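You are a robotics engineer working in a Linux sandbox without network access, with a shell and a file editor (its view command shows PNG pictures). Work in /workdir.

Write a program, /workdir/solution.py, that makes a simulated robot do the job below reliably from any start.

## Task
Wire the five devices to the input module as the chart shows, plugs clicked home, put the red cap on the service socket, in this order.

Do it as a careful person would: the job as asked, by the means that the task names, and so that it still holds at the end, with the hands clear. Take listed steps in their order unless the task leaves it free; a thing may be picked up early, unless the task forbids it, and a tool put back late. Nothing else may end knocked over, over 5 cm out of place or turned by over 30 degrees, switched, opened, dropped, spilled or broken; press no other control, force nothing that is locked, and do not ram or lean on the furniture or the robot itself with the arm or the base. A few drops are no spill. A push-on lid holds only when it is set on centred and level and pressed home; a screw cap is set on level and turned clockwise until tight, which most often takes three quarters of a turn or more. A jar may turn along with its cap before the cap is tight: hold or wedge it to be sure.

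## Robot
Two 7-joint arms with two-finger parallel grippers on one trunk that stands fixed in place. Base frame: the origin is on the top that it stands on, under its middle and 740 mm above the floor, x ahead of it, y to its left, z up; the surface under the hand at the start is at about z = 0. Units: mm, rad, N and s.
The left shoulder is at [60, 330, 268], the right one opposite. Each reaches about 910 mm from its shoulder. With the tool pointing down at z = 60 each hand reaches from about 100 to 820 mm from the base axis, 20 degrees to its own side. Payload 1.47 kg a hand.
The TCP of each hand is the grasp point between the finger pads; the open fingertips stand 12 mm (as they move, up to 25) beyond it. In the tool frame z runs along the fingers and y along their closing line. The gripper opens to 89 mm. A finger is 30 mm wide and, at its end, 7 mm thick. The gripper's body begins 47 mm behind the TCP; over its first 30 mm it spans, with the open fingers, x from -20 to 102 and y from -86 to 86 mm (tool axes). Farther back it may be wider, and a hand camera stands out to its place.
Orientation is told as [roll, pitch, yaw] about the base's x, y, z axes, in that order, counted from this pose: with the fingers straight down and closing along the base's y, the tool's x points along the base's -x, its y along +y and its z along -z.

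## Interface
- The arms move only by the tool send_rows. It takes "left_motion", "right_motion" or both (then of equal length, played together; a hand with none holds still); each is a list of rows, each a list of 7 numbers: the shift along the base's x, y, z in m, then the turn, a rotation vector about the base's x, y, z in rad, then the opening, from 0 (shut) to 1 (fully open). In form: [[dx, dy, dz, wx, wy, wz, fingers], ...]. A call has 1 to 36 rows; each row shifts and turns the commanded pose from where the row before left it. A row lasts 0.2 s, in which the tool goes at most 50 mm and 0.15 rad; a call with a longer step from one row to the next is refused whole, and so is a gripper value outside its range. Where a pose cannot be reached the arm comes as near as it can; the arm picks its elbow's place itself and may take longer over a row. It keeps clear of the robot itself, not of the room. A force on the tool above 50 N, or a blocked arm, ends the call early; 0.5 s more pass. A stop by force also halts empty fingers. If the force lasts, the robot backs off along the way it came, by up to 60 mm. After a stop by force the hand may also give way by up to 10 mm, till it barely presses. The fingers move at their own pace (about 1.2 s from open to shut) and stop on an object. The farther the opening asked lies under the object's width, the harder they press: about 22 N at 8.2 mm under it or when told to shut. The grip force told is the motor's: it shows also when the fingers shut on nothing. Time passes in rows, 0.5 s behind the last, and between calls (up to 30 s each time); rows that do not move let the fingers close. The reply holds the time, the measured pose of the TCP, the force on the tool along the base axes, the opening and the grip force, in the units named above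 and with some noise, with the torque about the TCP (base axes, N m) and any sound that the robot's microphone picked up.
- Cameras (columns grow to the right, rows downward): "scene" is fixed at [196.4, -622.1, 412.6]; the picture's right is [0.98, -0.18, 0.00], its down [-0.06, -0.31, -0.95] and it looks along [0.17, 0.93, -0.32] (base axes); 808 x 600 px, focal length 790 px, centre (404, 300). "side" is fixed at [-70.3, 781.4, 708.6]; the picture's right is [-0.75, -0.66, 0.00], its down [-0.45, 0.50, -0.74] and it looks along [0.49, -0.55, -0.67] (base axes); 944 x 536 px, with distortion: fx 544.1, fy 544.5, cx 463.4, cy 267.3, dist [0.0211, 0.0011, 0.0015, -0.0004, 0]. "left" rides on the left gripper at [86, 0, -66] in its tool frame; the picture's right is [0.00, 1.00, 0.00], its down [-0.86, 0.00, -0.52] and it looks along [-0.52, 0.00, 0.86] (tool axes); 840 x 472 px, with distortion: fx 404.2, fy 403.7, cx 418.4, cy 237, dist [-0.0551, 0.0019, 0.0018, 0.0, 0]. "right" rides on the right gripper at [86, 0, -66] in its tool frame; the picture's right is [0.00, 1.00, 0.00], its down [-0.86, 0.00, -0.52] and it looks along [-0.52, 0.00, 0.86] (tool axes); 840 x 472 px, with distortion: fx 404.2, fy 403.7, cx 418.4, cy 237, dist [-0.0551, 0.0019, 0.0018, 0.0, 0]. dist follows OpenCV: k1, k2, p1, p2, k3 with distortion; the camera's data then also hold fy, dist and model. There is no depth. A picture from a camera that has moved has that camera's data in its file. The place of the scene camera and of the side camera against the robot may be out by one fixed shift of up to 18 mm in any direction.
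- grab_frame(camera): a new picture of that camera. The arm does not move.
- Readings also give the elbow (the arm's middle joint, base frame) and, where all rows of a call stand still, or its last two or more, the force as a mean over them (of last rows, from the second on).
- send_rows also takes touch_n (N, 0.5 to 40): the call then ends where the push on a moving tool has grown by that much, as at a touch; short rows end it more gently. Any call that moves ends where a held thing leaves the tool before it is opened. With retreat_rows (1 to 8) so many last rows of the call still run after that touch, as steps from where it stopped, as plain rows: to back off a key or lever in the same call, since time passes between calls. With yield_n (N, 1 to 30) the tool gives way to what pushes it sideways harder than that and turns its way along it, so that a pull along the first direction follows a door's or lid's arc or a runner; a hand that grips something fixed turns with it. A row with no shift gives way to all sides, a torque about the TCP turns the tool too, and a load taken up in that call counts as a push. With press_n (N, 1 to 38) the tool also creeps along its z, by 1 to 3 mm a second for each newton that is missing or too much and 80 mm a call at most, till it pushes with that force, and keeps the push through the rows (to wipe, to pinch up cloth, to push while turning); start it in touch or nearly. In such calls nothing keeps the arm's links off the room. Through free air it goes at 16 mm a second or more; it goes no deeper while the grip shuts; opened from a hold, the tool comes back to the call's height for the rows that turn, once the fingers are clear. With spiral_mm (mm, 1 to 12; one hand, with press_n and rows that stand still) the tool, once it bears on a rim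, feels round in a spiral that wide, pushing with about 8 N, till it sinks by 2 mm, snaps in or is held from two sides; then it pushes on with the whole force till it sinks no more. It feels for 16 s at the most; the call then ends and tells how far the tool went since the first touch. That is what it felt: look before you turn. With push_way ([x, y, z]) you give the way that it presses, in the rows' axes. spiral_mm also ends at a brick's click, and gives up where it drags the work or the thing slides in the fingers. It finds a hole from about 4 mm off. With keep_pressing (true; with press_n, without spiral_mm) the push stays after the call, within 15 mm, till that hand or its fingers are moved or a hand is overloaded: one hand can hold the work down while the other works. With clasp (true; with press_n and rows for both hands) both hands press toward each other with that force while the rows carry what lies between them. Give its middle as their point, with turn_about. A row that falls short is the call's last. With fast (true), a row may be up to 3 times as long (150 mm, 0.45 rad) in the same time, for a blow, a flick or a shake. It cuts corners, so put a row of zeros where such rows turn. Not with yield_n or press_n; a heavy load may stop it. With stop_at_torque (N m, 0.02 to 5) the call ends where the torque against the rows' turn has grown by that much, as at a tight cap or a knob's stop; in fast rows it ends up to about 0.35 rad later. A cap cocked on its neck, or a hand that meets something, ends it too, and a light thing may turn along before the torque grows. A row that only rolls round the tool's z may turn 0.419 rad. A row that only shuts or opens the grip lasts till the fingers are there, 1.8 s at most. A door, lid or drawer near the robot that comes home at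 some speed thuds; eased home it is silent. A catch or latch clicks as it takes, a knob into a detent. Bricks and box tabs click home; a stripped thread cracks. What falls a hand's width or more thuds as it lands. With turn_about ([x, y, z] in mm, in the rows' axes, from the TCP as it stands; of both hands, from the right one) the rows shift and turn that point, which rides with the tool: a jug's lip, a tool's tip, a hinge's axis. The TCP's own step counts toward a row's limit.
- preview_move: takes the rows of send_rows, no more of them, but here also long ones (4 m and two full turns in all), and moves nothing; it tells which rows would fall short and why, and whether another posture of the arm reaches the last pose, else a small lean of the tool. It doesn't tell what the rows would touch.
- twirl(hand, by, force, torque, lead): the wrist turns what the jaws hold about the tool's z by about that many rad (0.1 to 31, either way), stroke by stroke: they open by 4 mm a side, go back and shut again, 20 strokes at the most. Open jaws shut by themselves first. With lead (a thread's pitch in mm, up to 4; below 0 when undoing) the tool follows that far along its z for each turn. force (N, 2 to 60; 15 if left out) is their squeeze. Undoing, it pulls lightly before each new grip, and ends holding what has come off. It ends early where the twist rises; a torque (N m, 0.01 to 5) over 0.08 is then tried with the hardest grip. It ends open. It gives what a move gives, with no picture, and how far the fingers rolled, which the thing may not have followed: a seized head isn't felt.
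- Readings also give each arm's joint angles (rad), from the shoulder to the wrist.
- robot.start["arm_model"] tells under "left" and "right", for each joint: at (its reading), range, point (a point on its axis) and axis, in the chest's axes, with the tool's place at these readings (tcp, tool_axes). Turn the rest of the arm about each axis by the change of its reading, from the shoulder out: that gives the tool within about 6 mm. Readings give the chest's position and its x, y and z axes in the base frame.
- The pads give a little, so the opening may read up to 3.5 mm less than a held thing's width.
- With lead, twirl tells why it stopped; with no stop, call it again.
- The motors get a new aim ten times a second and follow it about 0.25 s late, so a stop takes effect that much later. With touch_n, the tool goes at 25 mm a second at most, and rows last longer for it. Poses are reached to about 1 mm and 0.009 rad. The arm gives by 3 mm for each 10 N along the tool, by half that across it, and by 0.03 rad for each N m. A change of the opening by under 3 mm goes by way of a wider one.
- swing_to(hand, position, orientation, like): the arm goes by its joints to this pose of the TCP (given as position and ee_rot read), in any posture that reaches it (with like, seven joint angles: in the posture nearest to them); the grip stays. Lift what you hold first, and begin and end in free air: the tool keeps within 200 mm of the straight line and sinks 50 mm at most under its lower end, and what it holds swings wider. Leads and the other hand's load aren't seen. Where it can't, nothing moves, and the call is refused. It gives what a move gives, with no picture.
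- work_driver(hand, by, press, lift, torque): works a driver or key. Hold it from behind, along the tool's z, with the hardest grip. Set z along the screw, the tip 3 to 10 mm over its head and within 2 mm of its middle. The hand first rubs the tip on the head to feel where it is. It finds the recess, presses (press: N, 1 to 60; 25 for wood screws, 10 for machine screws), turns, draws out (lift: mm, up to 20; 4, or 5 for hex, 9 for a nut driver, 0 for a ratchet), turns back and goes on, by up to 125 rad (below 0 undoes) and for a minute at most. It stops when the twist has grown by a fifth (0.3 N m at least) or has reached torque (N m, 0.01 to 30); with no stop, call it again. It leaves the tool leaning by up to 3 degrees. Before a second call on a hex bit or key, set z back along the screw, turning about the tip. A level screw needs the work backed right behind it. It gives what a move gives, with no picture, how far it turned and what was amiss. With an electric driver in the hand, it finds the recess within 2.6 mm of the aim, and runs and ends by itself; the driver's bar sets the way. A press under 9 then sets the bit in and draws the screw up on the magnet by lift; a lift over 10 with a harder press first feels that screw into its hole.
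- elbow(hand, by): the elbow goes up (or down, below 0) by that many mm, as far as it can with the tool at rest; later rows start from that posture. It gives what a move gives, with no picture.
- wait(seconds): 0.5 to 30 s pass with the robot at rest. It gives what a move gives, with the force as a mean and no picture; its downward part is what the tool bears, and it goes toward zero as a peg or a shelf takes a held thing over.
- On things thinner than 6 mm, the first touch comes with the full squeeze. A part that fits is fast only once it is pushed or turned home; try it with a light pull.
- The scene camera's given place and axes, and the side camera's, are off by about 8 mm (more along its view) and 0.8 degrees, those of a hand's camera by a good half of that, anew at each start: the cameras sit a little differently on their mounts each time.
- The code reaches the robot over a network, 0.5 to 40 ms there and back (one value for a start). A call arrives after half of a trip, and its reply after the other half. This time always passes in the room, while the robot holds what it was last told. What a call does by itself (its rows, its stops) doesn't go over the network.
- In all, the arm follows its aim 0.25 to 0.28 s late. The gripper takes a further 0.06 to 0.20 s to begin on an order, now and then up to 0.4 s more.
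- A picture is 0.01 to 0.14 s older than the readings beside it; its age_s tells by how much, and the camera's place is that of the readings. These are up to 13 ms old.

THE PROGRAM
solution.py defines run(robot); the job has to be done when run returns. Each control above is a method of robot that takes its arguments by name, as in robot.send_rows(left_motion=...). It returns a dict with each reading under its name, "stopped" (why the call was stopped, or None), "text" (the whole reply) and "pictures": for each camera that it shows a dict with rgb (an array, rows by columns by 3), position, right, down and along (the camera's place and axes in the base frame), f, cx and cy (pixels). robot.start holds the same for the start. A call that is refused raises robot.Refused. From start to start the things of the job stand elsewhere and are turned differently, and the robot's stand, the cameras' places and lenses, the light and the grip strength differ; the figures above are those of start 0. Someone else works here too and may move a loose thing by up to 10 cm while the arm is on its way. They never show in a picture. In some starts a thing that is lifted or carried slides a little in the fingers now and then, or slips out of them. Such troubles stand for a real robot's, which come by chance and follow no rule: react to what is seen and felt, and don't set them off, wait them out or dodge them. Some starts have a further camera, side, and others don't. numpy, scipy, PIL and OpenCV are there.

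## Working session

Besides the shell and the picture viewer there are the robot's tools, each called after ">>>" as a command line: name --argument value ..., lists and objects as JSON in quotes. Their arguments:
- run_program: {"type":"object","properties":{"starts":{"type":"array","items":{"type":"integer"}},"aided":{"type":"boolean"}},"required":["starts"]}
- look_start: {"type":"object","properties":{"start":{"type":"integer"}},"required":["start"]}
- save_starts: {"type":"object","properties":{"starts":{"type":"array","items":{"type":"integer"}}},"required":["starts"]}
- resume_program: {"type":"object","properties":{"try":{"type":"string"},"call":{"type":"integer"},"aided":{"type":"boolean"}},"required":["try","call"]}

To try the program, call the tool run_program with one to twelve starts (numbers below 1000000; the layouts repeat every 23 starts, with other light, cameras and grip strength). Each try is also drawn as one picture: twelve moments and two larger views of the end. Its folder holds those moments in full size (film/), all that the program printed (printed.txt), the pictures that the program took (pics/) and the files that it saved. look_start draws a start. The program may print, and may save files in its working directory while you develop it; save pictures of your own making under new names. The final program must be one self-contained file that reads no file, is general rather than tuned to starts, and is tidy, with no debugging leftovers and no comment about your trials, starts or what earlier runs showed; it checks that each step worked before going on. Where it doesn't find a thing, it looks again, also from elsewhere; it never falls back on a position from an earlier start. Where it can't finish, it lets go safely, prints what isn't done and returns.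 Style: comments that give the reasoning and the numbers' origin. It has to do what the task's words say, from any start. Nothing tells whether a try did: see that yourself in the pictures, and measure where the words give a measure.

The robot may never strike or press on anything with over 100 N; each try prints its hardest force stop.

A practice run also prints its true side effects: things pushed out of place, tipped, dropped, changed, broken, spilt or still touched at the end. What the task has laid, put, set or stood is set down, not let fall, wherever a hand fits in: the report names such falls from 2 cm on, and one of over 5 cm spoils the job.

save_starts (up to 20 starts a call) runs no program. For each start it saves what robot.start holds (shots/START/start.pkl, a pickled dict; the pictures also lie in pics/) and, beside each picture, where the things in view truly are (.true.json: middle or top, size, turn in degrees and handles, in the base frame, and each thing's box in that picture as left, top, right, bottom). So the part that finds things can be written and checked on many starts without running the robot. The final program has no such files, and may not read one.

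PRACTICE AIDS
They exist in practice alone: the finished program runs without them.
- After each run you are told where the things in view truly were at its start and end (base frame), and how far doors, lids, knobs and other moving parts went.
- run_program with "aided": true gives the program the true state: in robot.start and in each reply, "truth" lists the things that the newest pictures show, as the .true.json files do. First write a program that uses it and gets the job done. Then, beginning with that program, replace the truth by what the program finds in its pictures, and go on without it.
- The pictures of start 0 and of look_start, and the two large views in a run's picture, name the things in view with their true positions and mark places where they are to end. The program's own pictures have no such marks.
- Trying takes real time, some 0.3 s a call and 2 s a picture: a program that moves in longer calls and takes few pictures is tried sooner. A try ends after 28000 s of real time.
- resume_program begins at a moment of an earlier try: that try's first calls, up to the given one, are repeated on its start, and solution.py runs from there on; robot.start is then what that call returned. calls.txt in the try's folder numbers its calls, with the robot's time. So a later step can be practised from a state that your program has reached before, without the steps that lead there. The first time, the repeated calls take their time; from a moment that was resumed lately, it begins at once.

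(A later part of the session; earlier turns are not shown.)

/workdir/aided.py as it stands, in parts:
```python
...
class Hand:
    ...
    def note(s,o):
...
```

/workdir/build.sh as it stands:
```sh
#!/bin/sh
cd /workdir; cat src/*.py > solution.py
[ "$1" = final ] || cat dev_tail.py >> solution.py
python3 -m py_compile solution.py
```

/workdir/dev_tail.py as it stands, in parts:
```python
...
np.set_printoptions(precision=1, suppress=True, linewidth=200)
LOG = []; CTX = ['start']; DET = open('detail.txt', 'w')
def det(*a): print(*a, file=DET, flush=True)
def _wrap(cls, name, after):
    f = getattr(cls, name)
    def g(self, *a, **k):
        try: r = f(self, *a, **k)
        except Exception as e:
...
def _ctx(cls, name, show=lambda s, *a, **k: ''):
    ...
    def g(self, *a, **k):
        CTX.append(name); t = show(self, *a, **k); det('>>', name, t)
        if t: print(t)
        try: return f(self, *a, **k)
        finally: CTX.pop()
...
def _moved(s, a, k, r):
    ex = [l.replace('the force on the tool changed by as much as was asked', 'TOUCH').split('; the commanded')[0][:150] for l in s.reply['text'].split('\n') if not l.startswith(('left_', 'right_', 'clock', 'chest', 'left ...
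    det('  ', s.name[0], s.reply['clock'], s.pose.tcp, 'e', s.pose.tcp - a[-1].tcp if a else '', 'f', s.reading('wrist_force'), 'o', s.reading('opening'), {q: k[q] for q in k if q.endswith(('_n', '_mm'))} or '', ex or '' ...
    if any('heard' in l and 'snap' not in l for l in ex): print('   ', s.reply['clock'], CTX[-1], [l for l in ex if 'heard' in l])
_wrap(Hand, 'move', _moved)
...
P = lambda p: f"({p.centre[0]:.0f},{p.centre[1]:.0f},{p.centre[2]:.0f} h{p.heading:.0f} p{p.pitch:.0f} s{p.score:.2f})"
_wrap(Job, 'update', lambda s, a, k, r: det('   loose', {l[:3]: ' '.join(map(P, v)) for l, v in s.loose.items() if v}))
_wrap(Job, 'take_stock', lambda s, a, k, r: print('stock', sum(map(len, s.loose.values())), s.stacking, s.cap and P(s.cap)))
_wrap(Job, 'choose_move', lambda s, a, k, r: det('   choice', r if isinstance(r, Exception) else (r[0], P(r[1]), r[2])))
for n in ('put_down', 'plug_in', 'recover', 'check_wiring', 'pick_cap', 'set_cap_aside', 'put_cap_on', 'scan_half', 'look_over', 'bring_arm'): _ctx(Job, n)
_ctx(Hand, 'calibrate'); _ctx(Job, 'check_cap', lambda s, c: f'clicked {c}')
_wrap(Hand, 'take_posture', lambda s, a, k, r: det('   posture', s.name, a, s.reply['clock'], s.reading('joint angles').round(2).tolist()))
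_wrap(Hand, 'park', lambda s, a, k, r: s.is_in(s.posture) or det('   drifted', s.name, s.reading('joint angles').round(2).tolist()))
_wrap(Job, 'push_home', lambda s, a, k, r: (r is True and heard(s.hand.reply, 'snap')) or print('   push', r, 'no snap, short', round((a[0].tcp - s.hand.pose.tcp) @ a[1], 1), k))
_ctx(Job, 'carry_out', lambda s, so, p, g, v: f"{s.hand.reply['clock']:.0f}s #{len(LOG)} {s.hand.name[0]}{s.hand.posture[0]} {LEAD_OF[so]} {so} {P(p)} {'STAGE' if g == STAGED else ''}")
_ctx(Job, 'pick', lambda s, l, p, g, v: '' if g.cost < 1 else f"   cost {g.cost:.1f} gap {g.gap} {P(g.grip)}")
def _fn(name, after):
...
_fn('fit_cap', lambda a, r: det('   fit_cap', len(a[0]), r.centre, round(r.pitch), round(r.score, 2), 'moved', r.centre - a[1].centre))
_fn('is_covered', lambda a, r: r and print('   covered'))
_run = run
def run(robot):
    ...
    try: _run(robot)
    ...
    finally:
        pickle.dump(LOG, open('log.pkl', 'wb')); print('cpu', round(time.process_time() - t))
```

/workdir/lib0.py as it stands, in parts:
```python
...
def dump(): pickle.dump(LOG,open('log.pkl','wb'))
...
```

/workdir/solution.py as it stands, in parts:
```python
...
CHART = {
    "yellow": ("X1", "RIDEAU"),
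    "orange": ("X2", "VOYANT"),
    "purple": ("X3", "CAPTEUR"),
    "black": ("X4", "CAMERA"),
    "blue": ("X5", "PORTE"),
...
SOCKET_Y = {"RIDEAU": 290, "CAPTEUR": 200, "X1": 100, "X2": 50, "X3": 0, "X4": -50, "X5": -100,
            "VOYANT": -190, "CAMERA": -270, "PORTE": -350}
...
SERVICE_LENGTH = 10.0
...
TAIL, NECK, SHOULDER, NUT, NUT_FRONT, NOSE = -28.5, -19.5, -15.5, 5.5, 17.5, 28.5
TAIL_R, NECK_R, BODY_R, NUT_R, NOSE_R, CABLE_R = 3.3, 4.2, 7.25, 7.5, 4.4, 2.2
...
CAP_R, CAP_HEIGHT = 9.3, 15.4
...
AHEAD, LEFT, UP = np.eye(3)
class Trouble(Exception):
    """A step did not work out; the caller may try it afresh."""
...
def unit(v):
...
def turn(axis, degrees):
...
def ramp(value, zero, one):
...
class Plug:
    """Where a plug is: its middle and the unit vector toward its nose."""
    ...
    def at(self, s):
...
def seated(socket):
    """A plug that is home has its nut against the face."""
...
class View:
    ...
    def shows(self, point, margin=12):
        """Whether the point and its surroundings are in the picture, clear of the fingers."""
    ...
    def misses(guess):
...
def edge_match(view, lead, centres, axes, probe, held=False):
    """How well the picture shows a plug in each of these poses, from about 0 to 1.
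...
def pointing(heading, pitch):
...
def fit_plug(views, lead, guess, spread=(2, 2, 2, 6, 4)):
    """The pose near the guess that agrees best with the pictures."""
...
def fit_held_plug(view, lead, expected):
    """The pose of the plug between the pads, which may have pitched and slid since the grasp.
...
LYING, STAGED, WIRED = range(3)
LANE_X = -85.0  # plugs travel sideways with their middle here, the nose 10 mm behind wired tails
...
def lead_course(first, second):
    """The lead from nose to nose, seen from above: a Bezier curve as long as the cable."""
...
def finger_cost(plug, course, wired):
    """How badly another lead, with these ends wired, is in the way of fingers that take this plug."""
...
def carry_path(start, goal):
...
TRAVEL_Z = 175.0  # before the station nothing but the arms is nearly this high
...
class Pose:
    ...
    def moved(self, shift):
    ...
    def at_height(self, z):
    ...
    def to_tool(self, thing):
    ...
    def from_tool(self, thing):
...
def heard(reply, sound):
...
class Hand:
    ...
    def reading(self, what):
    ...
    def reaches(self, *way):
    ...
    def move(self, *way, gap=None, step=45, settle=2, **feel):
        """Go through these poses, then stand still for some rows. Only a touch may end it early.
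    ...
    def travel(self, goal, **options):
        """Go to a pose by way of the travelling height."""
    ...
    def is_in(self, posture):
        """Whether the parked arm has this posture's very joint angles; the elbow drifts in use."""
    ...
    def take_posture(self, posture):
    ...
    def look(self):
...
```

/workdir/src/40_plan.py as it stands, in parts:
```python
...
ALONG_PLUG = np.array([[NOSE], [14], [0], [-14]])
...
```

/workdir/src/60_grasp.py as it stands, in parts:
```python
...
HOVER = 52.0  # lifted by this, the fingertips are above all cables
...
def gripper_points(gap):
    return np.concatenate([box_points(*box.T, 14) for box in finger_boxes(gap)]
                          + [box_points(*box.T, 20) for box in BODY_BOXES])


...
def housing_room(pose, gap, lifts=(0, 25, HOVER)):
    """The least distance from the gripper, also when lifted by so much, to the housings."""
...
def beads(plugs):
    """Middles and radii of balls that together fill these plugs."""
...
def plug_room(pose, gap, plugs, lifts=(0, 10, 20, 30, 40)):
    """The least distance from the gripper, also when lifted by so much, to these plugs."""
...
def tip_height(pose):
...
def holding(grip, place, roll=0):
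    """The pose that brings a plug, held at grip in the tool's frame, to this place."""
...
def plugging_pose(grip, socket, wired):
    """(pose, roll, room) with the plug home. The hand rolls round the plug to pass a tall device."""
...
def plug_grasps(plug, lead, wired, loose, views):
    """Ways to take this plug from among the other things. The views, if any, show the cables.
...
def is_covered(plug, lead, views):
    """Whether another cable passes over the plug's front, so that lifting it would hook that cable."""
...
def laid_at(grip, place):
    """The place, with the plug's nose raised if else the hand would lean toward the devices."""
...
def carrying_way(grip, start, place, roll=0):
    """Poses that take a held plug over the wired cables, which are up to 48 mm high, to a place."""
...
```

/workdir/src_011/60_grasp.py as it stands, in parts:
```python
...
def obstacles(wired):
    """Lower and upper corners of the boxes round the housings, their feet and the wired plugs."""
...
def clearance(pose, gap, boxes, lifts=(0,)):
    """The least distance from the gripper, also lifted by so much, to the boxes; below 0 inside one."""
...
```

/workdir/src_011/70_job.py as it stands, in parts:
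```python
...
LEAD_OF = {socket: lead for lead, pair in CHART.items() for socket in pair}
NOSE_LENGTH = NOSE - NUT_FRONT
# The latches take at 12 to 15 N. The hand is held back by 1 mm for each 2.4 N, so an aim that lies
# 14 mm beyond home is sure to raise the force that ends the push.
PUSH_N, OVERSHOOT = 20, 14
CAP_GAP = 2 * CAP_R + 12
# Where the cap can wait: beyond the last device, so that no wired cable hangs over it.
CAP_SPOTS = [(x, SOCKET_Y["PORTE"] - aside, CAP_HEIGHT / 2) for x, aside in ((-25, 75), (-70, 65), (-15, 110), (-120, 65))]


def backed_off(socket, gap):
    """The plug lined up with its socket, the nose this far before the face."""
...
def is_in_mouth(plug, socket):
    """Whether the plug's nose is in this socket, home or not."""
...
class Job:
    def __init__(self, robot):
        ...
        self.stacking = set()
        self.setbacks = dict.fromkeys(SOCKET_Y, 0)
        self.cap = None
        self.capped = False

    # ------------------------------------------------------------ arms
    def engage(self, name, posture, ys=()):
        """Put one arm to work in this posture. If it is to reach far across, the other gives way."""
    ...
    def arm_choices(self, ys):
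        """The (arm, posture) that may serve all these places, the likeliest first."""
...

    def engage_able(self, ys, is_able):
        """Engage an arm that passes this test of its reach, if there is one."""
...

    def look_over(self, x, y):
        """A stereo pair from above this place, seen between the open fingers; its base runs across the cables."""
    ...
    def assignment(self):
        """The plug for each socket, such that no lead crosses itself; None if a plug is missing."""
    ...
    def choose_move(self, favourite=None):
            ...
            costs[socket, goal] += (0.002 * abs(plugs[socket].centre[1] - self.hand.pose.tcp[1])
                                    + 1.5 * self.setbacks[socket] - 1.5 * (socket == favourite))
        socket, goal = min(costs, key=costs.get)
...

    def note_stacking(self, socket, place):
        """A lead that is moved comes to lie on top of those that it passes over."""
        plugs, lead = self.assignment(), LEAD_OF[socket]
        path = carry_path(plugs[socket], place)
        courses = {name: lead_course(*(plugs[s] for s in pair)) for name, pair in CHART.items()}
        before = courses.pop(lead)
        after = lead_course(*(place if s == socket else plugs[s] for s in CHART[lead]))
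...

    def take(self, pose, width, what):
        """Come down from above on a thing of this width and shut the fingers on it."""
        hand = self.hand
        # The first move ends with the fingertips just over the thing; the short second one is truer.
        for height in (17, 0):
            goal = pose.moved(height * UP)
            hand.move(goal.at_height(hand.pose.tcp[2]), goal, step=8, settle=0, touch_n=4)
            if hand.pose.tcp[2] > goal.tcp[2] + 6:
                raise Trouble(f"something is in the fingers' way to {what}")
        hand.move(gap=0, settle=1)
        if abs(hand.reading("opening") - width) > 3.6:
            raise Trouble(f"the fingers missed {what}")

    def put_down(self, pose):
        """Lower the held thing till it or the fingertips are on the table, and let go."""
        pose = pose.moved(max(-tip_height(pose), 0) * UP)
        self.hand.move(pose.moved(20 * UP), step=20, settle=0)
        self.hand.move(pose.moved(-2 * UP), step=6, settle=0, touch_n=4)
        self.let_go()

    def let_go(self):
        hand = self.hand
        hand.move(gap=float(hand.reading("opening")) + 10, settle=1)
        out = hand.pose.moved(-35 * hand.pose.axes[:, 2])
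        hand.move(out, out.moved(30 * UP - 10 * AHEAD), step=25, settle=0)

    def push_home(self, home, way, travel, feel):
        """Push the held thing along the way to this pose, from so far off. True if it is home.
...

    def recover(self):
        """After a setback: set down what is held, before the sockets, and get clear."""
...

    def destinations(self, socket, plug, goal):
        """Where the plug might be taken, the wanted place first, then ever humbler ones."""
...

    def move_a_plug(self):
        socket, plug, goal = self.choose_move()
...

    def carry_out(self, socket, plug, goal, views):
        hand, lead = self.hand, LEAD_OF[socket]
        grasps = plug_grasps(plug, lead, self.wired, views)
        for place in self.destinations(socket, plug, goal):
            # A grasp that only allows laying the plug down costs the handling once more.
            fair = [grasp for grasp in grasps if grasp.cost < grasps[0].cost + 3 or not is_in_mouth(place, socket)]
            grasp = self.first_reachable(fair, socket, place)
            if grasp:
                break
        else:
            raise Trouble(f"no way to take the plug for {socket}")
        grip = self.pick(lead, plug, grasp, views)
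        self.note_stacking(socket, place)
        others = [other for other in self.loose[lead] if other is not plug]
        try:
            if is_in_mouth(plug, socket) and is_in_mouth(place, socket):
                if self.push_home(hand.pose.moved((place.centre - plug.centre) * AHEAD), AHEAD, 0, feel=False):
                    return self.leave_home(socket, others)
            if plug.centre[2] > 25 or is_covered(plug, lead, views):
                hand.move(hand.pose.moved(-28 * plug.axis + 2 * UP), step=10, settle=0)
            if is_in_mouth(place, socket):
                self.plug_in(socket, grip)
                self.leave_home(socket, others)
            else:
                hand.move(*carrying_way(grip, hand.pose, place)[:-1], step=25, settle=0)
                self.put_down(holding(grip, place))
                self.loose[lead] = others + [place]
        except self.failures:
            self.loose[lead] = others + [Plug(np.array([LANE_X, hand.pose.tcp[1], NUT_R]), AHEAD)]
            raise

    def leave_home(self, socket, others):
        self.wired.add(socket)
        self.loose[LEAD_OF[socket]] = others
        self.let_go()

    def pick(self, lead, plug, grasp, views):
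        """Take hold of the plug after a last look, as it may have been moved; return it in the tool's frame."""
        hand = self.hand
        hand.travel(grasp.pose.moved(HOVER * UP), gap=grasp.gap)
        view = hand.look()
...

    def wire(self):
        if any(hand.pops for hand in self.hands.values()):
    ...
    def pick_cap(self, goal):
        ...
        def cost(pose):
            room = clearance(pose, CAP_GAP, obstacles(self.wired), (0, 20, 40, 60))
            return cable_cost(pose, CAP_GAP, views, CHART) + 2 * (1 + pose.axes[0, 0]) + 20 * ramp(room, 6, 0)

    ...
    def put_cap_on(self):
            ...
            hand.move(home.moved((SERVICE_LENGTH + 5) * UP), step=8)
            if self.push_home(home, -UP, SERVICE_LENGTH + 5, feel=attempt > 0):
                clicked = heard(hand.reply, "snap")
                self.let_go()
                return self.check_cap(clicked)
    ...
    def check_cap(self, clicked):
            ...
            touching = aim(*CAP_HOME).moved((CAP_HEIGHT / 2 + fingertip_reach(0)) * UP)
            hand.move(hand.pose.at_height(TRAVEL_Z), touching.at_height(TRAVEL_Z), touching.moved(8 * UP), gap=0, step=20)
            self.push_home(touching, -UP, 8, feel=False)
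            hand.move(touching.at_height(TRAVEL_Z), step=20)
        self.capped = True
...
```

```bash
cd /workdir && sed -i 's/box_points(\*box.T, 14)/box_points(*box.T, 9)/' src/60_grasp.py && python3 - <<'EOF'
def sub(f,a,b):
    s=open(f).read(); assert s.count(a)==1,(f,a,s.count(a)); open(f,'w').write(s.replace(a,b))
def between(f,a,b,new):
    s=open(f).read(); i=s.index(a); j=s.index(b,i); open(f,'w').write(s[:i]+new+s[j:])
J='src/70_job.py'
sub(J,'''# 14 mm beyond home is sure to raise the force that ends the push.
PUSH_N, OVERSHOOT = 20, 14''','''# 22 mm beyond home is sure to raise the force that ends the push, even if the pads slip.
PUSH_N, OVERSHOOT = 20, 22''')
sub(J,'''CAP_SPOTS = [(x, SOCKET_Y["PORTE"] - aside, CAP_HEIGHT / 2) for x, aside in ((-25, 75), (-70, 65), (-15, 110), (-120, 65))]''',
'''CAP_SPOTS = [(x, SOCKET_Y["PORTE"] - aside, CAP_HEIGHT / 2)
             for x, aside in ((-25, 75), (-70, 65), (-15, 110), (-120, 65))]''')
sub(J,'''        self.setbacks = dict.fromkeys(SOCKET_Y, 0)
''','''        self.setbacks = dict.fromkeys(SOCKET_Y, 0)
        self.stagings = dict.fromkeys(SOCKET_Y, 0)
        self.misses = []  # where a grasp came to nothing
''')
between(J,'    def engage_able','    def look_over','''    def engage_able(self, ys, is_able, setbacks=0):
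        """Engage an arm that passes this test of its reach, if there is one. Setbacks give others a turn."""
        choices = self.arm_choices(ys)
        for name, posture in choices[setbacks // 2:] + choices[:setbacks // 2]:
            self.engage(name, posture, ys)
            if is_able():
                return True
            if not self.hand.is_in(posture):
                self.hand.take_posture(posture)
                if is_able():
                    return True
        return False

''')
sub(J,'''                                    + 1.5 * self.setbacks[socket] - 1.5 * (socket == favourite))''',
'''                                    + 2.5 * self.setbacks[socket] - 1.5 * (socket == favourite)
                                    + 6 * self.stagings[socket] * (goal == STAGED))''')
sub(J,'''    def note_stacking(self, socket, place):
        """A lead that is moved comes to lie on top of those that it passes over."""
        plugs, lead = self.assignment(), LEAD_OF[socket]
        path = carry_path(plugs[socket], place)
        courses = {name: lead_course(*(plugs[s] for s in pair)) for name, pair in CHART.items()}
''','''    def courses(self):
        plugs = self.assignment()
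        return {lead: lead_course(*(plugs[socket] for socket in pair)) for lead, pair in CHART.items()}

    def loose_things(self, but):
        """All loose plugs but one, and the cap."""
        things = [plug for plugs in self.loose.values() for plug in plugs] + [self.cap]
        return [thing for thing in things if thing is not None and thing is not but]

    def note_stacking(self, socket, place):
        """A lead that is moved comes to lie on top of those that it passes over."""
        plugs, courses, lead = self.assignment(), self.courses(), LEAD_OF[socket]
        path = carry_path(plugs[socket], place)
''')
between(J,'    def take(self','    def let_go','''    def take(self, pose, width, what):
        """Come down from above on a thing of this width and shut the fingers on it."""
        hand = self.hand
        self.misses.append(pose.tcp)
        # The first move ends with the fingertips just over the thing; the short second one is truer,
        # and slow, as the tips may meet the table.
        for height, step in ((17, 8), (0, 3)):
            goal = pose.moved(height * UP)
            hand.move(goal.at_height(hand.pose.tcp[2]), goal, step=step, settle=0, touch_n=4)
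            if hand.pose.tcp[2] > goal.tcp[2] + 6:
                raise Trouble(f"something is in the fingers' way to {what}")
        hand.move(gap=0, settle=1)
        if not max(width - 3.6, 1.5) < hand.reading("opening") < max(width + 3.6, 2 * BODY_R):
            raise Trouble(f"the fingers missed {what}")
        self.misses.pop()

    def put_down(self, pose):
        """Lower the held thing till it, or the fingertips, all but touch the table, and let go."""
        pose = pose.moved((1 + max(-tip_height(pose), 0)) * UP)
        self.hand.move(pose.moved(14 * UP), step=20, settle=0)
        self.hand.move(pose, step=2.5, settle=0, touch_n=4)
        self.let_go()

''')
between(J,'    def push_home','    def recover','''    def push_home(self, home, way, travel, feel=False):
        """Push the held thing along the way to this pose, from so far off. True if it clicks.

        With feel, a thing that is stopped at the mouth is worked in with a spiral.
        """
        hand = self.hand
        if feel:
            reply = hand.move(press_n=PUSH_N, spiral_mm=5, push_way=(hand.to_base @ way).tolist())
        else:
            # The first row takes out what the hand stands aside, before anything touches.
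            reply = hand.move(home.moved(-travel * way), home.moved(OVERSHOOT * way), step=4, settle=0, touch_n=PUSH_N)
        return heard(reply, "snap")

''')
between(J,'    def destinations','    def move_a_plug','''    def free_place(self, socket, plug, y):
        """A spot near the lane, at about this y, where the plug can be laid down and taken up again."""
        others = [(course, [end in self.wired for end in CHART[lead]])
                  for lead, course in self.courses().items() if lead != LEAD_OF[socket]]
        things = beads(self.loose_things(plug))[0]

        def cost(place):
            # Let go, a plug swings round by up to 40 degrees and rolls, as its cable relaxes.
            swung = [Plug(place.centre, pointing(heading, 0)) for heading in (-35, 0, 35)]
            nearest = np.linalg.norm(place.at(ALONG_PLUG)[:, None] - things, axis=2).min(initial=100)
            return (sum(finger_cost(lying, *other) for lying in swung for other in others) / 3
                    + 8 * ramp(nearest, 45, 15) + 0.03 * np.linalg.norm(place.centre[:2] - (LANE_X, y)))

        return min((Plug(np.array([x, y + aside, NUT_R]), AHEAD) for x in (-80, -105, -130)
                    for aside in range(-60, 61, 15)), key=cost)

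    def destinations(self, socket, plug, goal):
        """Where the plug might be taken, the wanted place first, then ever humbler ones."""
        if goal == WIRED:
            yield seated(socket)
        for share in (1, 0.5, 0):
            place = self.free_place(socket, plug, plug.centre[1] + share * (SOCKET_Y[socket] - plug.centre[1]))
            yield place
        yield Plug(place.centre, pointing(plug.heading - np.clip(plug.heading, -70, 70), 0))

    def ranked_grasps(self, socket, plug, views):
        grasps = plug_grasps(plug, LEAD_OF[socket], self.wired, self.loose_things(plug), views)
        for grasp in grasps:
            grasp.cost += 4 * sum(np.linalg.norm(grasp.pose.tcp - miss) < 10 for miss in self.misses)
        return sorted(grasps, key=lambda grasp: grasp.cost)

    def suitable(self, grasps, socket, place):
        """(grasp, poses to go through) of the best grasps that can serve this place, one for each tilt."""
        plugging, options = is_in_mouth(place, socket), []
        for grasp in grasps:
            # Laying the plug down first, with the best grasp, costs about 3.
            if grasp.cost > grasps[0].cost + (3 if plugging else 6):
                break
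            if any(np.allclose(grasp.pose.axes, other.pose.axes) for other, _ in options):
                continue
            if not plugging:
                options.append((grasp, carrying_way(grasp.grip, grasp.pose, laid_at(grasp.grip, place))))
            elif grasp.pluggable:
                _, roll, room = plugging_pose(grasp.grip, socket, self.wired)
                if room > 3:
                    options.append((grasp, carrying_way(grasp.grip, grasp.pose, place, roll)))
        return options

    def first_reachable(self, options):
        return next((grasp for grasp, way in options
                     if self.hand.reaches(grasp.pose.at_height(TRAVEL_Z), grasp.pose, *way)), None)

    def bring_arm(self, socket, plug, goal):
        """Engage an arm that can make this move."""
        grasps = self.ranked_grasps(socket, plug, [])
        for place in self.destinations(socket, plug, goal):
            options = self.suitable(grasps, socket, place)
            if options and self.engage_able((plug.centre[1], place.centre[1]), lambda: self.first_reachable(options),
                                            self.setbacks[socket]):
                return
        raise Trouble(f"no arm reaches the plug for {socket}")

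''')
between(J,'    def carry_out','    def wire(self)','''    def carry_out(self, socket, plug, goal, views):
        hand, lead = self.hand, LEAD_OF[socket]
        grasps = self.ranked_grasps(socket, plug, views)
        for place in self.destinations(socket, plug, goal):
            grasp = self.first_reachable(self.suitable(grasps, socket, place))
            if grasp:
                break
        else:
            raise Trouble(f"no way to take the plug for {socket}")
        refuge = self.free_place(socket, plug, SOCKET_Y[socket])
        grip = self.pick(lead, plug, grasp, views)
        self.note_stacking(socket, place)
        self.loose[lead] = [other for other in self.loose[lead] if other is not plug]
        try:
            if is_in_mouth(plug, socket) and is_in_mouth(place, socket):
                # A plug that was home already does not click again.
                out = place.centre[0] - plug.centre[0]
                if self.push_home(hand.pose.moved(out * AHEAD), AHEAD, 0) or out < 2.5:
                    return self.leave_home(socket)
            if plug.centre[2] > 25 or plug.at(NOSE)[0] > -8 or is_covered(plug, lead, views):
                with contextlib.suppress(OutOfReach):
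                    hand.move(hand.pose.moved(-28 * plug.axis * (1, 1, 0) + 2 * UP), step=10, settle=0)
            if not is_in_mouth(place, socket):
                return self.lay_down(socket, grip, place)
            if self.plug_in(socket, grip):
                return self.leave_home(socket)
            self.lay_down(socket, grip, refuge)
        except self.failures:
            self.loose[lead].append(Plug(np.array([LANE_X, hand.pose.tcp[1], NUT_R]), AHEAD))
            raise
        raise Trouble(f"the plug does not go into {socket}")

    def leave_home(self, socket):
        self.let_go()
        self.wired.add(socket)

    def lay_down(self, socket, grip, place):
        *way, end = carrying_way(grip, self.hand.pose, laid_at(grip, place))
        self.hand.move(*way, step=25, settle=0)
        self.put_down(end)
        self.loose[LEAD_OF[socket]].append(place)
        self.stagings[socket] += 1

    def pick(self, lead, plug, grasp, views):
        """Take hold of the plug after a last look, as it may have been moved; return it in the tool's frame."""
        hand = self.hand
        hand.travel(grasp.pose.moved(HOVER * UP), gap=grasp.gap)
        view = hand.look()
        now = fit_plug([view, *views], lead, plug, (1, 1, 1, 2, 2))
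        if view.shows(now.centre) and edge_match(view, lead, now.centre[None], now.axis[None], 1.5)[0] < 0.3:
            raise Trouble(f"the {lead} plug is no longer where it was")
        self.take(grasp.pose.moved((now.centre - plug.centre) * (1, 1, 0)), grasp.width, f"the {lead} plug")
        grip = hand.pose.to_tool(now)
        return Plug(grip.centre * (1, 0, 1), unit(grip.axis * (1, 0, 1)))  # the pads have lined it up

    def plug_in(self, socket, grip):
        """Carry the held plug to its socket and push it home. True if it has clicked."""
        hand, lead = self.hand, LEAD_OF[socket]
        _, roll, _ = plugging_pose(grip, socket, self.wired)
        hand.move(*carrying_way(grip, hand.pose, backed_off(socket, 22), roll), step=25)
        for feel in (False, True):
            # The plug may have slid or pitched between the pads, so it is measured before each push.
            held = fit_held_plug(hand.look(), lead, hand.pose.from_tool(grip))
            grip = hand.pose.to_tool(held)
            home, _, room = plugging_pose(grip, socket, self.wired)
            if held.score < 0.5 or room < 0 or abs(held.pitch) > 25:
                break
            hand.move(*(home.moved(-(NOSE_LENGTH + gap) * AHEAD) for gap in (14, 5)), step=8)
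            if self.push_home(home, AHEAD, NOSE_LENGTH + 5, feel):
                return True
            # A plug that is stopped at the mouth gives way backward between the pads.
            slid = max((hand.pose.tcp - home.tcp)[0] + NOSE_LENGTH, 0)
            grip = Plug(grip.at(-min(slid, 8)), grip.axis)
            hand.move(hand.pose.moved(-14 * AHEAD), holding(grip, backed_off(socket, 22), roll), step=8)
        return False

''')
sub(J,'''            room = clearance(pose, CAP_GAP, obstacles(self.wired), (0, 20, 40, 60))
''','''            plugs = self.loose_things(seen) + [seated(socket) for socket in self.wired]
            room = min(housing_room(pose, CAP_GAP), plug_room(pose, CAP_GAP, plugs))
''')
sub(J,'''            if self.push_home(home, -UP, SERVICE_LENGTH + 5, feel=attempt > 0):
                clicked = heard(hand.reply, "snap")
                self.let_go()''','''            clicked = self.push_home(home, -UP, SERVICE_LENGTH + 5, feel=attempt > 0)
            # The cap may also slide up between the pads before its latch takes.
            if clicked or hand.pose.tcp[2] < home.tcp[2] + 2:
                self.let_go()''')
sub(J,'''            hand.move(hand.pose.at_height(TRAVEL_Z), touching.at_height(TRAVEL_Z), touching.moved(8 * UP), gap=0, step=20)
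            self.push_home(touching, -UP, 8, feel=False)
''','''            above = [pose.at_height(TRAVEL_Z) for pose in (hand.pose, touching)]
            hand.move(*above, touching.moved(8 * UP), gap=0, step=20)
            self.push_home(touching, -UP, 8)
''')
EOF
python3 - <<'EOF'
s=open('/workdir/dev_tail.py').read()
s=s.replace("        if t: print(t)\n","        if t: SUM.append(t)\n").replace("LOG = [];","SUM = []; LOG = [];")
s=s.replace("_wrap(Job, 'push_home', lambda s, a, k, r: (r is True and heard(s.hand.reply, 'snap')) or print('   push', r, 'no snap, short', round((a[0].tcp - s.hand.pose.tcp) @ a[1], 1), k))",
 "_wrap(Job, 'push_home', lambda s, a, k, r: r is True or print('   push', CTX[-1], 'no snap, short', round((a[0].tcp - s.hand.pose.tcp) @ a[1], 1), a[3:], k or ''))")
s=s.replace("""'' if g.cost < 1 else f"   cost {g.cost:.1f} gap {g.gap} {P(g.grip)}")""","""'' if g.cost < 1.5 and g.pluggable else f"   cost {g.cost:.1f} gap {g.gap} {P(g.grip)}")""")
s=s.replace("r and print('   covered')","r and SUM.append('   covered')")
s=s.replace("_ctx(Hand, 'calibrate');","_ctx(Job, 'lay_down', lambda s, so, g, p: f'   lay {P(p)}'); _ctx(Hand, 'calibrate');")
s=s.replace("_wrap(Job, 'take_stock', lambda s, a, k, r: print(","_wrap(Job, 'take_stock', lambda s, a, k, r: note(")
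s=s.replace("def _wrap(cls","""def note(*a): SUM.append(' '.join(map(str, a)))
_print = print
def print(*a, **k):
    if not k:
        note(*a); det('PRINT', *a)
        if str(a[0]).startswith(('   push', '   held', '    ')): return
        a = (' '.join(map(str, a))[:900 if 'Traceback' in str(a[0]) or 'Error' in str(a[0]) else 110],)
    _print(*a, **k)
def _wrap(cls""",1)
s=s.replace("print('   ', s.reply['clock'], CTX[-1], [l for l in ex if 'heard' in l])","note('   ', s.reply['clock'], CTX[-1], [l for l in ex if 'heard' in l])")
s=s.replace("pickle.dump(LOG, open('log.pkl', 'wb'));","pickle.dump(LOG, open('log.pkl', 'wb')); open('sum.txt', 'w').write('\\n'.join(SUM) + '\\n');")
s=s.replace("'left joints', 'right joints'","'left joints', 'right joints', 'stops so far'")
open('/workdir/dev_tail.py','w').write(s)
EOF
python3 chk.py; cat > exp3.py <<'EOF'


_ph = Job.push_home
OFFS = itertools.cycle([(0, 3, 0), (0, 0, 3.5), (0, 0, -3.5), (0, -3, 2), (0, 0, 0), (0, -4, 0), (0, 2.5, -2.5), (0, 0, 5), (0, 0, -5), (0, 0, 0), (0,3,0)])
def ph(self, home, way, travel, feel=False):
    if travel < 10 or feel: return _ph(self, home, way, travel, feel)
    off = np.array(next(OFFS), float)
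    self.hand.move(home.moved(-(travel - 1) * way + off), step=4)
    t = self.hand.reply['clock']; e = self.hand.pose.tcp - home.tcp
    r = _ph(self, home, way, travel, True)
    note('   SPIRAL', e, r, round(self.hand.reply['clock'] - t, 1), self.hand.pose.tcp - home.tcp, self.hand.reading('wrist_force'), [l[:200] for l in self.hand.reply['text'].split('\n') if not l.startswith(('left_', 'right_', 'clock', 'chest', 'left j', 'right j', 'stops so'))])
    return r
Job.push_home = ph
EOF
./build.sh && cat exp3.py >> solution.py
```

```text
undefined set()
unused set()
attr? set()
long [] 1635
```

```bash
cd /workdir && python3 - <<'EOF'
def sub(f,a,b):
    s=open(f).read(); assert s.count(a)==1,(f,a,s.count(a)); open(f,'w').write(s.replace(a,b))
sub('src/70_job.py','''            # A plug that is stopped at the mouth gives way backward between the pads.
            slid = max((hand.pose.tcp - home.tcp)[0] + NOSE_LENGTH, 0)
            grip = Plug(grip.at(-min(slid, 8)), grip.axis)
            hand.move(hand.pose.moved(-14 * AHEAD), holding(grip, backed_off(socket, 22), roll), step=8)
''','''            hand.move(hand.pose.moved(-12 * AHEAD), home.moved(-(NOSE_LENGTH + 22) * AHEAD), step=8)
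''')
EOF
./build.sh && cat exp3.py >> solution.py
```

```text
(no output)
```

>>> run_program --starts '[1,10]' --aided true

```text
start 1: the program ran to its end; ended at 437 s after 265 calls; force stops 0; side effects: none; picture: runs/013_start1/film.png
truly, at the start (base frame, mm): yellow lead middle [241.0, 303.0, 3.0]; yellow plug middle [337.0, 384.0, 8.0], turned -71.0 degrees; yellow plug middle [366.0, 301.0, 8.0], turned -71.0 degrees; orange lead middle [236.0, 200.0, 6.0]; orange plug middle [363.0, 212.0, 8.0], turned -98.0 degrees; orange plug middle [337.0, 139.0, 8.0], turned -107.0 degrees; purple lead middle [247.0, 193.0, 3.0]; purple plug middle [351.0, 253.0, 8.0], turned -81.0 degrees; purple plug middle [375.0, 167.0, 8.0], turned -86.0 degrees; black lead middle [201.0, 77.0, 3.0]; black plug middle [325.0, 59.0, 8.0], turned -117.0 degrees; black plug middle [283.0, -15.0, 8.0], turned -121.0 degrees; blue lead middle [242.0, -196.0, 3.0]; blue plug middle [358.0, -150.0, 8.0], turned -89.0 degrees; blue plug middle [360.0, -238.0, 8.0], turned -89.0 degrees; service socket middle [452.0, 100.0, 90.0], turned -90.0 degrees
truly, at the end (base frame, mm): yellow lead middle [305.0, 293.0, 25.0]; yellow plug middle [412.0, 390.0, 46.0], turned -88.0 degrees; yellow plug middle [412.0, 200.0, 46.0], turned -90.0 degrees; orange lead middle [312.0, 30.0, 30.0]; orange plug middle [412.0, 150.0, 45.0], turned -90.0 degrees; orange plug middle [412.0, -90.0, 46.0], turned -90.0 degrees; purple lead middle [307.0, 200.0, 23.0]; purple plug middle [413.0, 300.0, 45.0], turned -90.0 degrees; purple plug middle [412.0, 100.0, 46.0], turned -90.0 degrees; black lead middle [310.0, -61.0, 24.0]; black plug middle [412.0, 50.0, 45.0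], turned -90.0 degrees; black plug middle [412.0, -170.0, 46.0], turned -90.0 degrees; blue lead middle [316.0, -127.0, 26.0]; blue plug middle [412.0, -1.0, 46.0], turned -89.0 degrees; blue plug middle [412.0, -250.0, 46.0], turned -90.0 degrees; service socket middle [452.0, 100.0, 90.0], turned -90.0 degrees
Setback: the left arm fell short.
Setback: stopped in row 7 (right hand): the held thing left the tool; the commanded pose is now the measured o
Setback: the left arm fell short.
Setback: the left arm fell short.
Setback: the left arm fell short.
Setback: the left arm fell short.
Setback: the left arm fell short.
Setback: the left arm fell short.
Setback: the left arm fell short.
Not done: the cap on the service socket.
cpu 93

start 10: the program ran to its end; ended at 1295 s after 763 calls; force stops 0; side effects: none; picture: runs/013_start10/film.png
truly, at the start (base frame, mm): yellow lead middle [149.0, 148.0, 3.0]; yellow plug middle [260.0, 205.0, 8.0], turned -84.0 degrees; yellow plug middle [270.0, 117.0, 8.0], turned -84.0 degrees; orange lead middle [212.0, -56.0, 3.0]; orange plug middle [313.0, 17.0, 8.0], turned -75.0 degrees; orange plug middle [337.0, -67.0, 8.0], turned -76.0 degrees; purple lead middle [259.0, 162.0, 7.0]; purple plug middle [380.0, 188.0, 8.0], turned -101.0 degrees; purple plug middle [363.0, 101.0, 8.0], turned -101.0 degrees; black lead middle [229.0, -88.0, 4.0]; black plug middle [362.0, -125.0, 8.0], turned -119.0 degrees; black plug middle [284.0, -188.0, 8.0], turned -125.0 degrees; blue lead middle [260.0, -301.0, 3.0]; blue plug middle [375.0, -253.0, 8.0], turned -88.0 degrees; blue plug middle [379.0, -340.0, 8.0], turned -88.0 degrees; service socket middle [452.0, 0.0, 90.0], turned -90.0 degrees
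truly, at the end (base frame, mm): yellow lead middle [314.0, 174.0, 34.0]; yellow plug middle [412.0, 289.0, 46.0], turned -87.0 degrees; yellow plug middle [412.0, 100.0, 46.0], turned -90.0 degrees; orange lead middle [274.0, -29.0, 10.0]; orange plug middle [412.0, 50.0, 44.0], turned -89.0 degrees; orange plug middle [321.0, -63.0, 8.0], turned -28.0 degrees; purple lead middle [317.0, 125.0, 25.0]; purple plug middle [412.0, 200.0, 45.0], turned -90.0 degrees; purple plug middle [411.0, 1.0, 45.0], turned -93.0 degrees; black lead middle [288.0, -178.0, 18.0]; black plug middle [331.0, -27.0, 13.0], turned -42.0 degrees; black plug middle [412.0, -270.0, 45.0], turned -90.0 degrees; blue lead middle [319.0, -194.0, 21.0]; blue plug middle [372.0, -33.0, 12.0], turned -58.0 degrees; blue plug middle [411.0, -349.0, 45.0], turned -94.0 degrees; service socket middle [452.0, 0.0, 90.0], turned -90.0 degrees
Setback: the fingers missed the orange plug.
The plug in X3 is not home.
Setback: the left arm fell short.
Setback: something is in the fingers' way to the orange plug.
The plug in X4 is not home.
Setback: something is in the fingers' way to the black plug.
Setback: stopped in row 3 (left hand): the held thing left the tool; the commanded pose is now the measured on
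Setback: something is in the fingers' way to the black plug.
Setback: the plug does not go into VOYANT.
Setback: the plugs keep changing their places.
Setback: something is in the fingers' way to the black plug.
Setback: the fingers missed the black plug.
Setback: something is in the fingers' way to the black plug.
The plug in X5 is not home.
Setback: a plug is nowhere to be seen.
Setback: a plug is nowhere to be seen.
Setback: a plug is nowhere to be seen.
Not done: the black plug in X4, the blue plug in X5, the orange plug in VOYANT, the cap on the service socket.
cpu 372
```

```bash
cd /workdir && grep -v covered runs/013_start1/sum.txt | cut -c1-330 | sed 's/, .stopped in row.*//' | head -50; grep -B6 -m1 'PRINT Setback: the left arm fell' runs/013_start1/detail.txt | cut -c1-250;  tail -22 runs/013_start1/detail.txt | cut -c1-200
```

```text
Setback: the left arm fell short.
stock 10 {('orange', 'purple')} (-17,-446,5 h0 p90 s0.97)
74s #20 ri blue PORTE (-71,-338,8 h1 p-1 s0.99) 
   SPIRAL [-14.6   3.8  -0.1] True 6.2 [0.8 0.1 1.8] [-1.7 -0.6 -0.3] ['the right tool went since the first touch: [11.8, -3.5, 3.4]', 'heard: snap'
104s #24 ri blue X5 (-72,-248,7 h2 p-0 s0.99) 
   SPIRAL [-15.2   0.7   3.3] True 4.0 [1.4 0.1 2.6] [-1.8 -0.1  0.2] ['the right tool went since the first touch: [8.0, 0.5, 1.0]', 'heard: snap'
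131s #28 ri black CAMERA (-147,-114,7 h-31 p-1 s0.97) 
   SPIRAL [-14.4  -0.1  -2.8] True 8.5 [ 0.9 -0.4  0.9] [-0.4 -0.6 -1.5] ['the right tool went since the first touch: [11.3, -0.5, 5.2]', 'heard: snap'
169s #32 ri black X4 (-103,-53,8 h45 p-2 s0.97) 
Setback: stopped in row 7 (right hand): the held thing left the tool; the commanded pose is now the measured one.
194s #35 li orange VOYANT (-93,39,8 h-17 p-3 s0.98) 
   cost 2.9 gap 20 (-6,0,19 h180 p10 s0.00)
   SPIRAL [-15.7  -2.9   2.3] True 5.2 [ 0.7 -0.5  2.1] [-1.1  1.7  0.7] ['the left tool went since the first touch: [11.6, 3.6, 0.9]', 'heard: snap'
226s #39 li purple X3 (-55,65,8 h10 p-2 s0.98) 
   cost 3.6 gap 20 (-3,-0,19 h180 p10 s0.00)
   SPIRAL [-15.3   0.3   0.4] True 3.6 [0.4 0.3 1.8] [-1.4 -0.2  1.3] ['the left tool went since the first touch: [7.3, 0.2, 1.2]', 'heard: snap'
262s #45 li orange X2 (-76,43,14 h49 p-22 s0.97) 
   SPIRAL [-15.4  -4.2   0.6] True 7.9 [-0.3 -0.3  2.2] [-1.9  1.2  0.3] ['the left tool went since the first touch: [11.7, 3.7, 3.0]', 'heard: snap'
297s #49 li yellow X1 (-63,201,8 h19 p-1 s0.96) 
   SPIRAL [-15.8   2.3  -2.4] True 8.8 [ 1.1 -0.2  1.3] [-2.2  0.2 -0.7] ['the left tool went since the first touch: [11.3, -2.7, 5.4]', 'heard: snap'
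330s #53 li yellow RIDEAU (-92,283,8 h34 p-2 s0.97) 
   SPIRAL [-16.4   0.3   4.9] True 5.3 [0.6 0.3 3.1] [-0.5 -0.5  0.1] ['the left tool went since the first touch: [11.5, 1.1, -1.3]', 'heard: snap'
361s #57 li purple CAPTEUR (-77,152,8 h26 p-2 s0.98) 
   SPIRAL [-14.2   0.1  -4.8] True 18.5 [ 1.3 -0.2  1.1] [-0.4  0.4 -0.6] ['the left tool went since the first touch: [12.1, 0.4, 7.4]', 'heard: snap'
403s #61 li black X4 (-89,-74,7 h45 p-2 s0.94) 
   SPIRAL [-15.3   0.3  -0.4] True 3.7 [ 1.1 -0.2  0.6] [-1.5  0.3  0.5] ['the left tool went since the first touch: [7.4, -0.1, 0.7]', 'heard: snap'
Setback: the left arm fell short.
Setback: the left arm fell short.
Setback: the left arm fell short.
Setback: the left arm fell short.
Setback: the left arm fell short.
Setback: the left arm fell short.
Setback: the left arm fell short.
Not done: the cap on the service socket.
   l 7.0 [-152.9   61.5  201.3] e [7.1 1.5 1.3] f [ 0.4 -0.8  0.6] o 0.0  
   pic 0 calibrate
   l 10.4 [-118.1  -22.1  115.7] e [-3.1 -2.1  0.7] f [ 0.8 -0.3 -0.4] o 0.0  
   pic 1 calibrate
   l 12.6 [-116.2   90.1  114.1] e [-1.2 -9.9 -0.9] f [ 0.1 -0.1  0.5] o 0.0  ["left hand out of reach, approached as far as the arm can: row 7 (row 7: the arm would meet the robot's body; short by 12.0 mm and 0.07 rad)"]
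cal left [ -1.5  -1.1  -8.4  -0.    0.3   0.1 430.1  99.6  -0.    0.2]
PRINT Setback: the left arm fell short.
>> pick_cap 
   l 434.8 [-93.  196.3 273.5] e [  7.1 -84.  -56.1] f [0.3 1.  0.1] o 88.8  ['left hand out of reach, approached as far as the arm can: row 1 (row 1: joint 1, 7 at its end (1 is at the shoulder); sho
   drifted left [3.06, 0.67, -2.97, 2.48, 0.08, 1.37, -3.06]
PRINT Setback: the left arm fell short.
>> recover 
>> put_cap_on 
>> pick_cap 
   l 435.5 [-93.7 203.4 280.4] e [  6.4 -76.9 -49.2] f [-0.4  0.5 -0.8] o 88.8  ['left hand out of reach, approached as far as the arm can: row 1 (row 1: joint 1, 7 at its end (1 is at the shoulder); 
   drifted left [3.04, 0.68, -2.97, 2.46, 0.07, 1.39, -3.07]
PRINT Setback: the left arm fell short.
>> recover 
>> put_cap_on 
>> pick_cap 
   l 436.2 [-94.2 209.6 285.2] e [  5.9 -70.7 -44.4] f [-0.5  0.   0.9] o 88.8  ['left hand out of reach, approached as far as the arm can: row 1 (row 1: joint 1, 7 at its end (1 is at the shoulder); 
   drifted left [3.06, 0.69, -3.0, 2.46, 0.05, 1.4, -3.06]
PRINT Setback: the left arm fell short.
>> recover 
   l 437.0 [-93.8 212.5 288.4] e [  6.3 -67.8 -41.2] f [ 0.  -1.8 -0.2] o 88.8  ['left hand out of reach, approached as far as the arm can: row 1 (row 1: joint 1, 7 at its end (1 is at the shoulder); 
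   drifted left [3.05, 0.68, -3.0, 2.44, 0.05, 1.4, -3.07]
   drifted right [0.65, -0.87, -0.51, 2.33, -0.38, 1.61, -2.86]
PRINT Not done: the cap on the service socket.
PRINT cpu 93
```

```bash
cd /workdir && grep -v -e covered runs/013_start10/sum.txt | sed 's/\] \[.*//' | cut -c1-120 | head -90
```

```text
stock 10 {('black', 'orange'), ('black', 'yellow'), ('purple', 'yellow'), ('black', 'purple')} (-95,-296,9 h0 p90 s0.87)
87s #21 ri orange X2 (-117,17,8 h15 p-1 s0.95) 
   SPIRAL [-15.3   2.6  -0. ] True 6.1 [ 1.1 -0.5  1.1
118s #25 ri purple X3 (-66,102,7 h-11 p-0 s0.95) 
   SPIRAL [-14.4   0.    3. ] True 4.3 [1.2 0.3 1.3
147s #29 ri black X4 (-68,-125,8 h-33 p-1 s0.92) 
   SPIRAL [-13.7   0.2  -2.5] True 5.6 [ 1.7 -0.2  0.8
179s #33 ri orange VOYANT (-60,-77,10 h-43 p-9 s0.97) 
   cost 6.0 gap 18 (-36,-0,23 h-180 p10 s0.00)
Setback: the fingers missed the orange plug.
203s #36 li purple CAPTEUR (-49,185,8 h11 p-0 s0.99) STAGE
   lay (-80,200,8 h0 p0 s0.00)
228s #39 li yellow RIDEAU (-156,137,9 h-15 p-3 s0.92) 
   cost 5.6 gap 14.5 (-45,0,24 h180 p10 s0.00)
   lay (-80,290,8 h0 p0 s0.00)
    248.9 put_down ['heard: pop']
The plug in X3 is not home.
264s #44 li yellow RIDEAU (-152,150,8 h-11 p-1 s0.92) 
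   SPIRAL [-14.7  -3.2   2.3] True 5.2 [ 1.6 -0.5  1.3
304s #50 li purple X3 (-85,45,13 h-46 p-18 s0.99) 
   cost 6.0 gap 25 (-6,0,17 h-180 p10 s0.00)
   push plug_in no snap, short 2.9 (True,) 
   SPIRAL [-14.8  -0.6  -0.7] False 8.0 [-2.9 -0.7 -4.6
352s #55 li yellow X1 (-151,112,8 h-50 p-0 s0.99) 
   SPIRAL [-14.7  -3.4   0.1] True 5.2 [ 0.6 -0.5  1.6
384s #59 li purple CAPTEUR (-9,169,8 h-54 p0 s0.96) 
   cost 7.5 gap 14.5 (-42,0,41 h180 p24 s0.00)
   lay (-80,200,8 h0 p0 s0.00)
Setback: the left arm fell short.
    409.3 bring_arm ['heard: thud']
413s #62 ri blue PORTE (-53,-340,8 h2 p-2 s0.97) 
   SPIRAL [-14.2   2.7  -2.6] True 8.8 [-0.7 -0.8  0.9
446s #66 ri blue X5 (-55,-251,7 h2 p-1 s0.95) 
   SPIRAL [-14.7   0.9   5.1] True 4.5 [0.4 0.2 2.1
477s #70 ri black CAMERA (-163,-167,7 h-54 p0 s0.83) 
   SPIRAL [-14.5  -0.2  -5. ] True 8.7 [ 1.4 -1.1  1. 
514s #74 ri orange VOYANT (-39,-57,8 h8 p-0 s0.73) 
   cost 4.5 gap 18 (-36,-0,25 h-180 p10 s0.00)
Setback: something is in the fingers' way to the orange plug.
542s #77 ri purple CAPTEUR (-114,135,15 h-96 p-26 s0.88) 
   cost 2.2 gap 25 (-6,0,17 h-180 p10 s0.00)
   SPIRAL [-15.3  -0.6  -0.4] True 3.7 [2.  0.6 0.6
594s #81 li orange VOYANT (-40,-45,8 h19 p0 s0.89) 
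   cost 7.5 gap 14.5 (-44,0,34 h180 p17 s0.00)
   lay (-80,-190,8 h0 p0 s0.00)
    606.8 lay_down ['heard: pop']
The plug in X4 is not home.
648s #90 ri black X4 (-38,-143,10 h30 p-7 s0.83) 
   cost 10.7 gap 25 (-6,0,19 h180 p17 s0.00)
Setback: something is in the fingers' way to the black plug.
673s #93 li orange VOYANT (-71,-144,9 h24 p-0 s0.98) 
   cost 8.5 gap 18 (-36,-0,24 h180 p10 s0.00)
   lay (-80,-220,8 h0 p0 s0.00)
Setback: stopped in row 3 (left hand): the held thing left the tool; the commanded pose is now the measured one.
stock 2 {('orange', 'black'), ('blue', 'orange'), ('purple', 'yellow'), ('black', 'blue'), ('purple', 'orange')} (-24,-4
732s #104 ri black X4 (-26,-135,8 h34 p-1 s0.78) 
   cost 12.2 gap 25 (-3,0,24 h-180 p25 s0.00)
Setback: something is in the fingers' way to the black plug.
759s #107 li orange VOYANT (-73,-149,9 h19 p-0 s0.88) 
   cost 5.0 gap 25 (-6,-0,19 h180 p10 s0.00)
   held (-51,-192,42 h0 p0 s-0.01) nose moved [ 0.  -3.   0.1]
   lay (-80,-220,8 h0 p0 s0.00)
Setback: the plug does not go into VOYANT.
812s #113 li black X4 (-27,-226,13 h-12 p-8 s0.82) 
   cost 9.4 gap 20 (7,-0,15 h180 p32 s0.00)
   lay (-80,-50,8 h0 p0 s0.00)
stock 2 {('black', 'blue'), ('black', 'orange'), ('purple', 'yellow'), ('purple', 'orange')} (-23,-427,5 h0 p90 s0.87)
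stock 2 {('black', 'blue'), ('black', 'orange'), ('purple', 'yellow'), ('purple', 'orange')} (-23,-427,5 h0 p90 s0.88)
stock 2 {('black', 'blue'), ('black', 'orange'), ('purple', 'yellow'), ('purple', 'orange')} (-23,-427,5 h0 p90 s0.90)
stock 2 {('black', 'blue'), ('black', 'orange'), ('purple', 'yellow'), ('purple', 'orange')} (-24,-426,6 h0 p90 s0.87)
Setback: the plugs keep changing their places.
stock 2 {('black', 'blue'), ('black', 'orange'), ('purple', 'yellow'), ('purple', 'orange')} (-24,-427,6 h0 p90 s0.89)
999s #156 ri black X4 (-33,-114,11 h-2 p-6 s0.45) 
   cost 10.5 gap 18 (-36,-0,23 h-180 p10 s0.00)
Setback: something is in the fingers' way to the black plug.
1010s #159 ri black X4 (-46,-114,11 h-10 p-13 s0.67) 
   cost 14.9 gap 18 (-37,0,18 h180 p3 s0.00)
Setback: the fingers missed the black plug.
1027s #162 ri black X4 (-47,-110,12 h-11 p-14 s0.57) 
   cost 16.9 gap 25 (-10,0,18 h-180 p10 s0.00)
Setback: something is in the fingers' way to the black plug.
1040s #165 ri black X4 (-48,-111,11 h-11 p-13 s0.58) 
   cost 17.5 gap 14.5 (-46,-0,19 h180 p3 s0.00)
   lay (-105,-35,8 h0 p0 s0.00)
    1053.2 lay_down ['heard: pop']
The plug in X5 is not home.
stock 2 {('black', 'purple'), ('blue', 'orange'), ('purple', 'yellow'), ('black', 'orange'), ('black', 'blue'), ('purple
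stock 2 {('blue', 'orange'), ('purple', 'yellow'), ('black', 'orange'), ('black', 'blue'), ('purple', 'orange')} (-24,-4
stock 2 {('blue', 'orange'), ('purple', 'yellow'), ('black', 'orange'), ('blue', 'black'), ('purple', 'orange')} (-24,-4
Setback: a plug is nowhere to be seen.
```

```bash
cd /workdir && python3 show.py 013_start10 20,24,28,32,33,35,38,39,41,43,49,54 3 0.72 v/a.png; python3 show.py 013_start10 58,59,61,65,69,73,74,76,80,81,89,90 3 0.72 v/b.png
```

```text
(no output)
```

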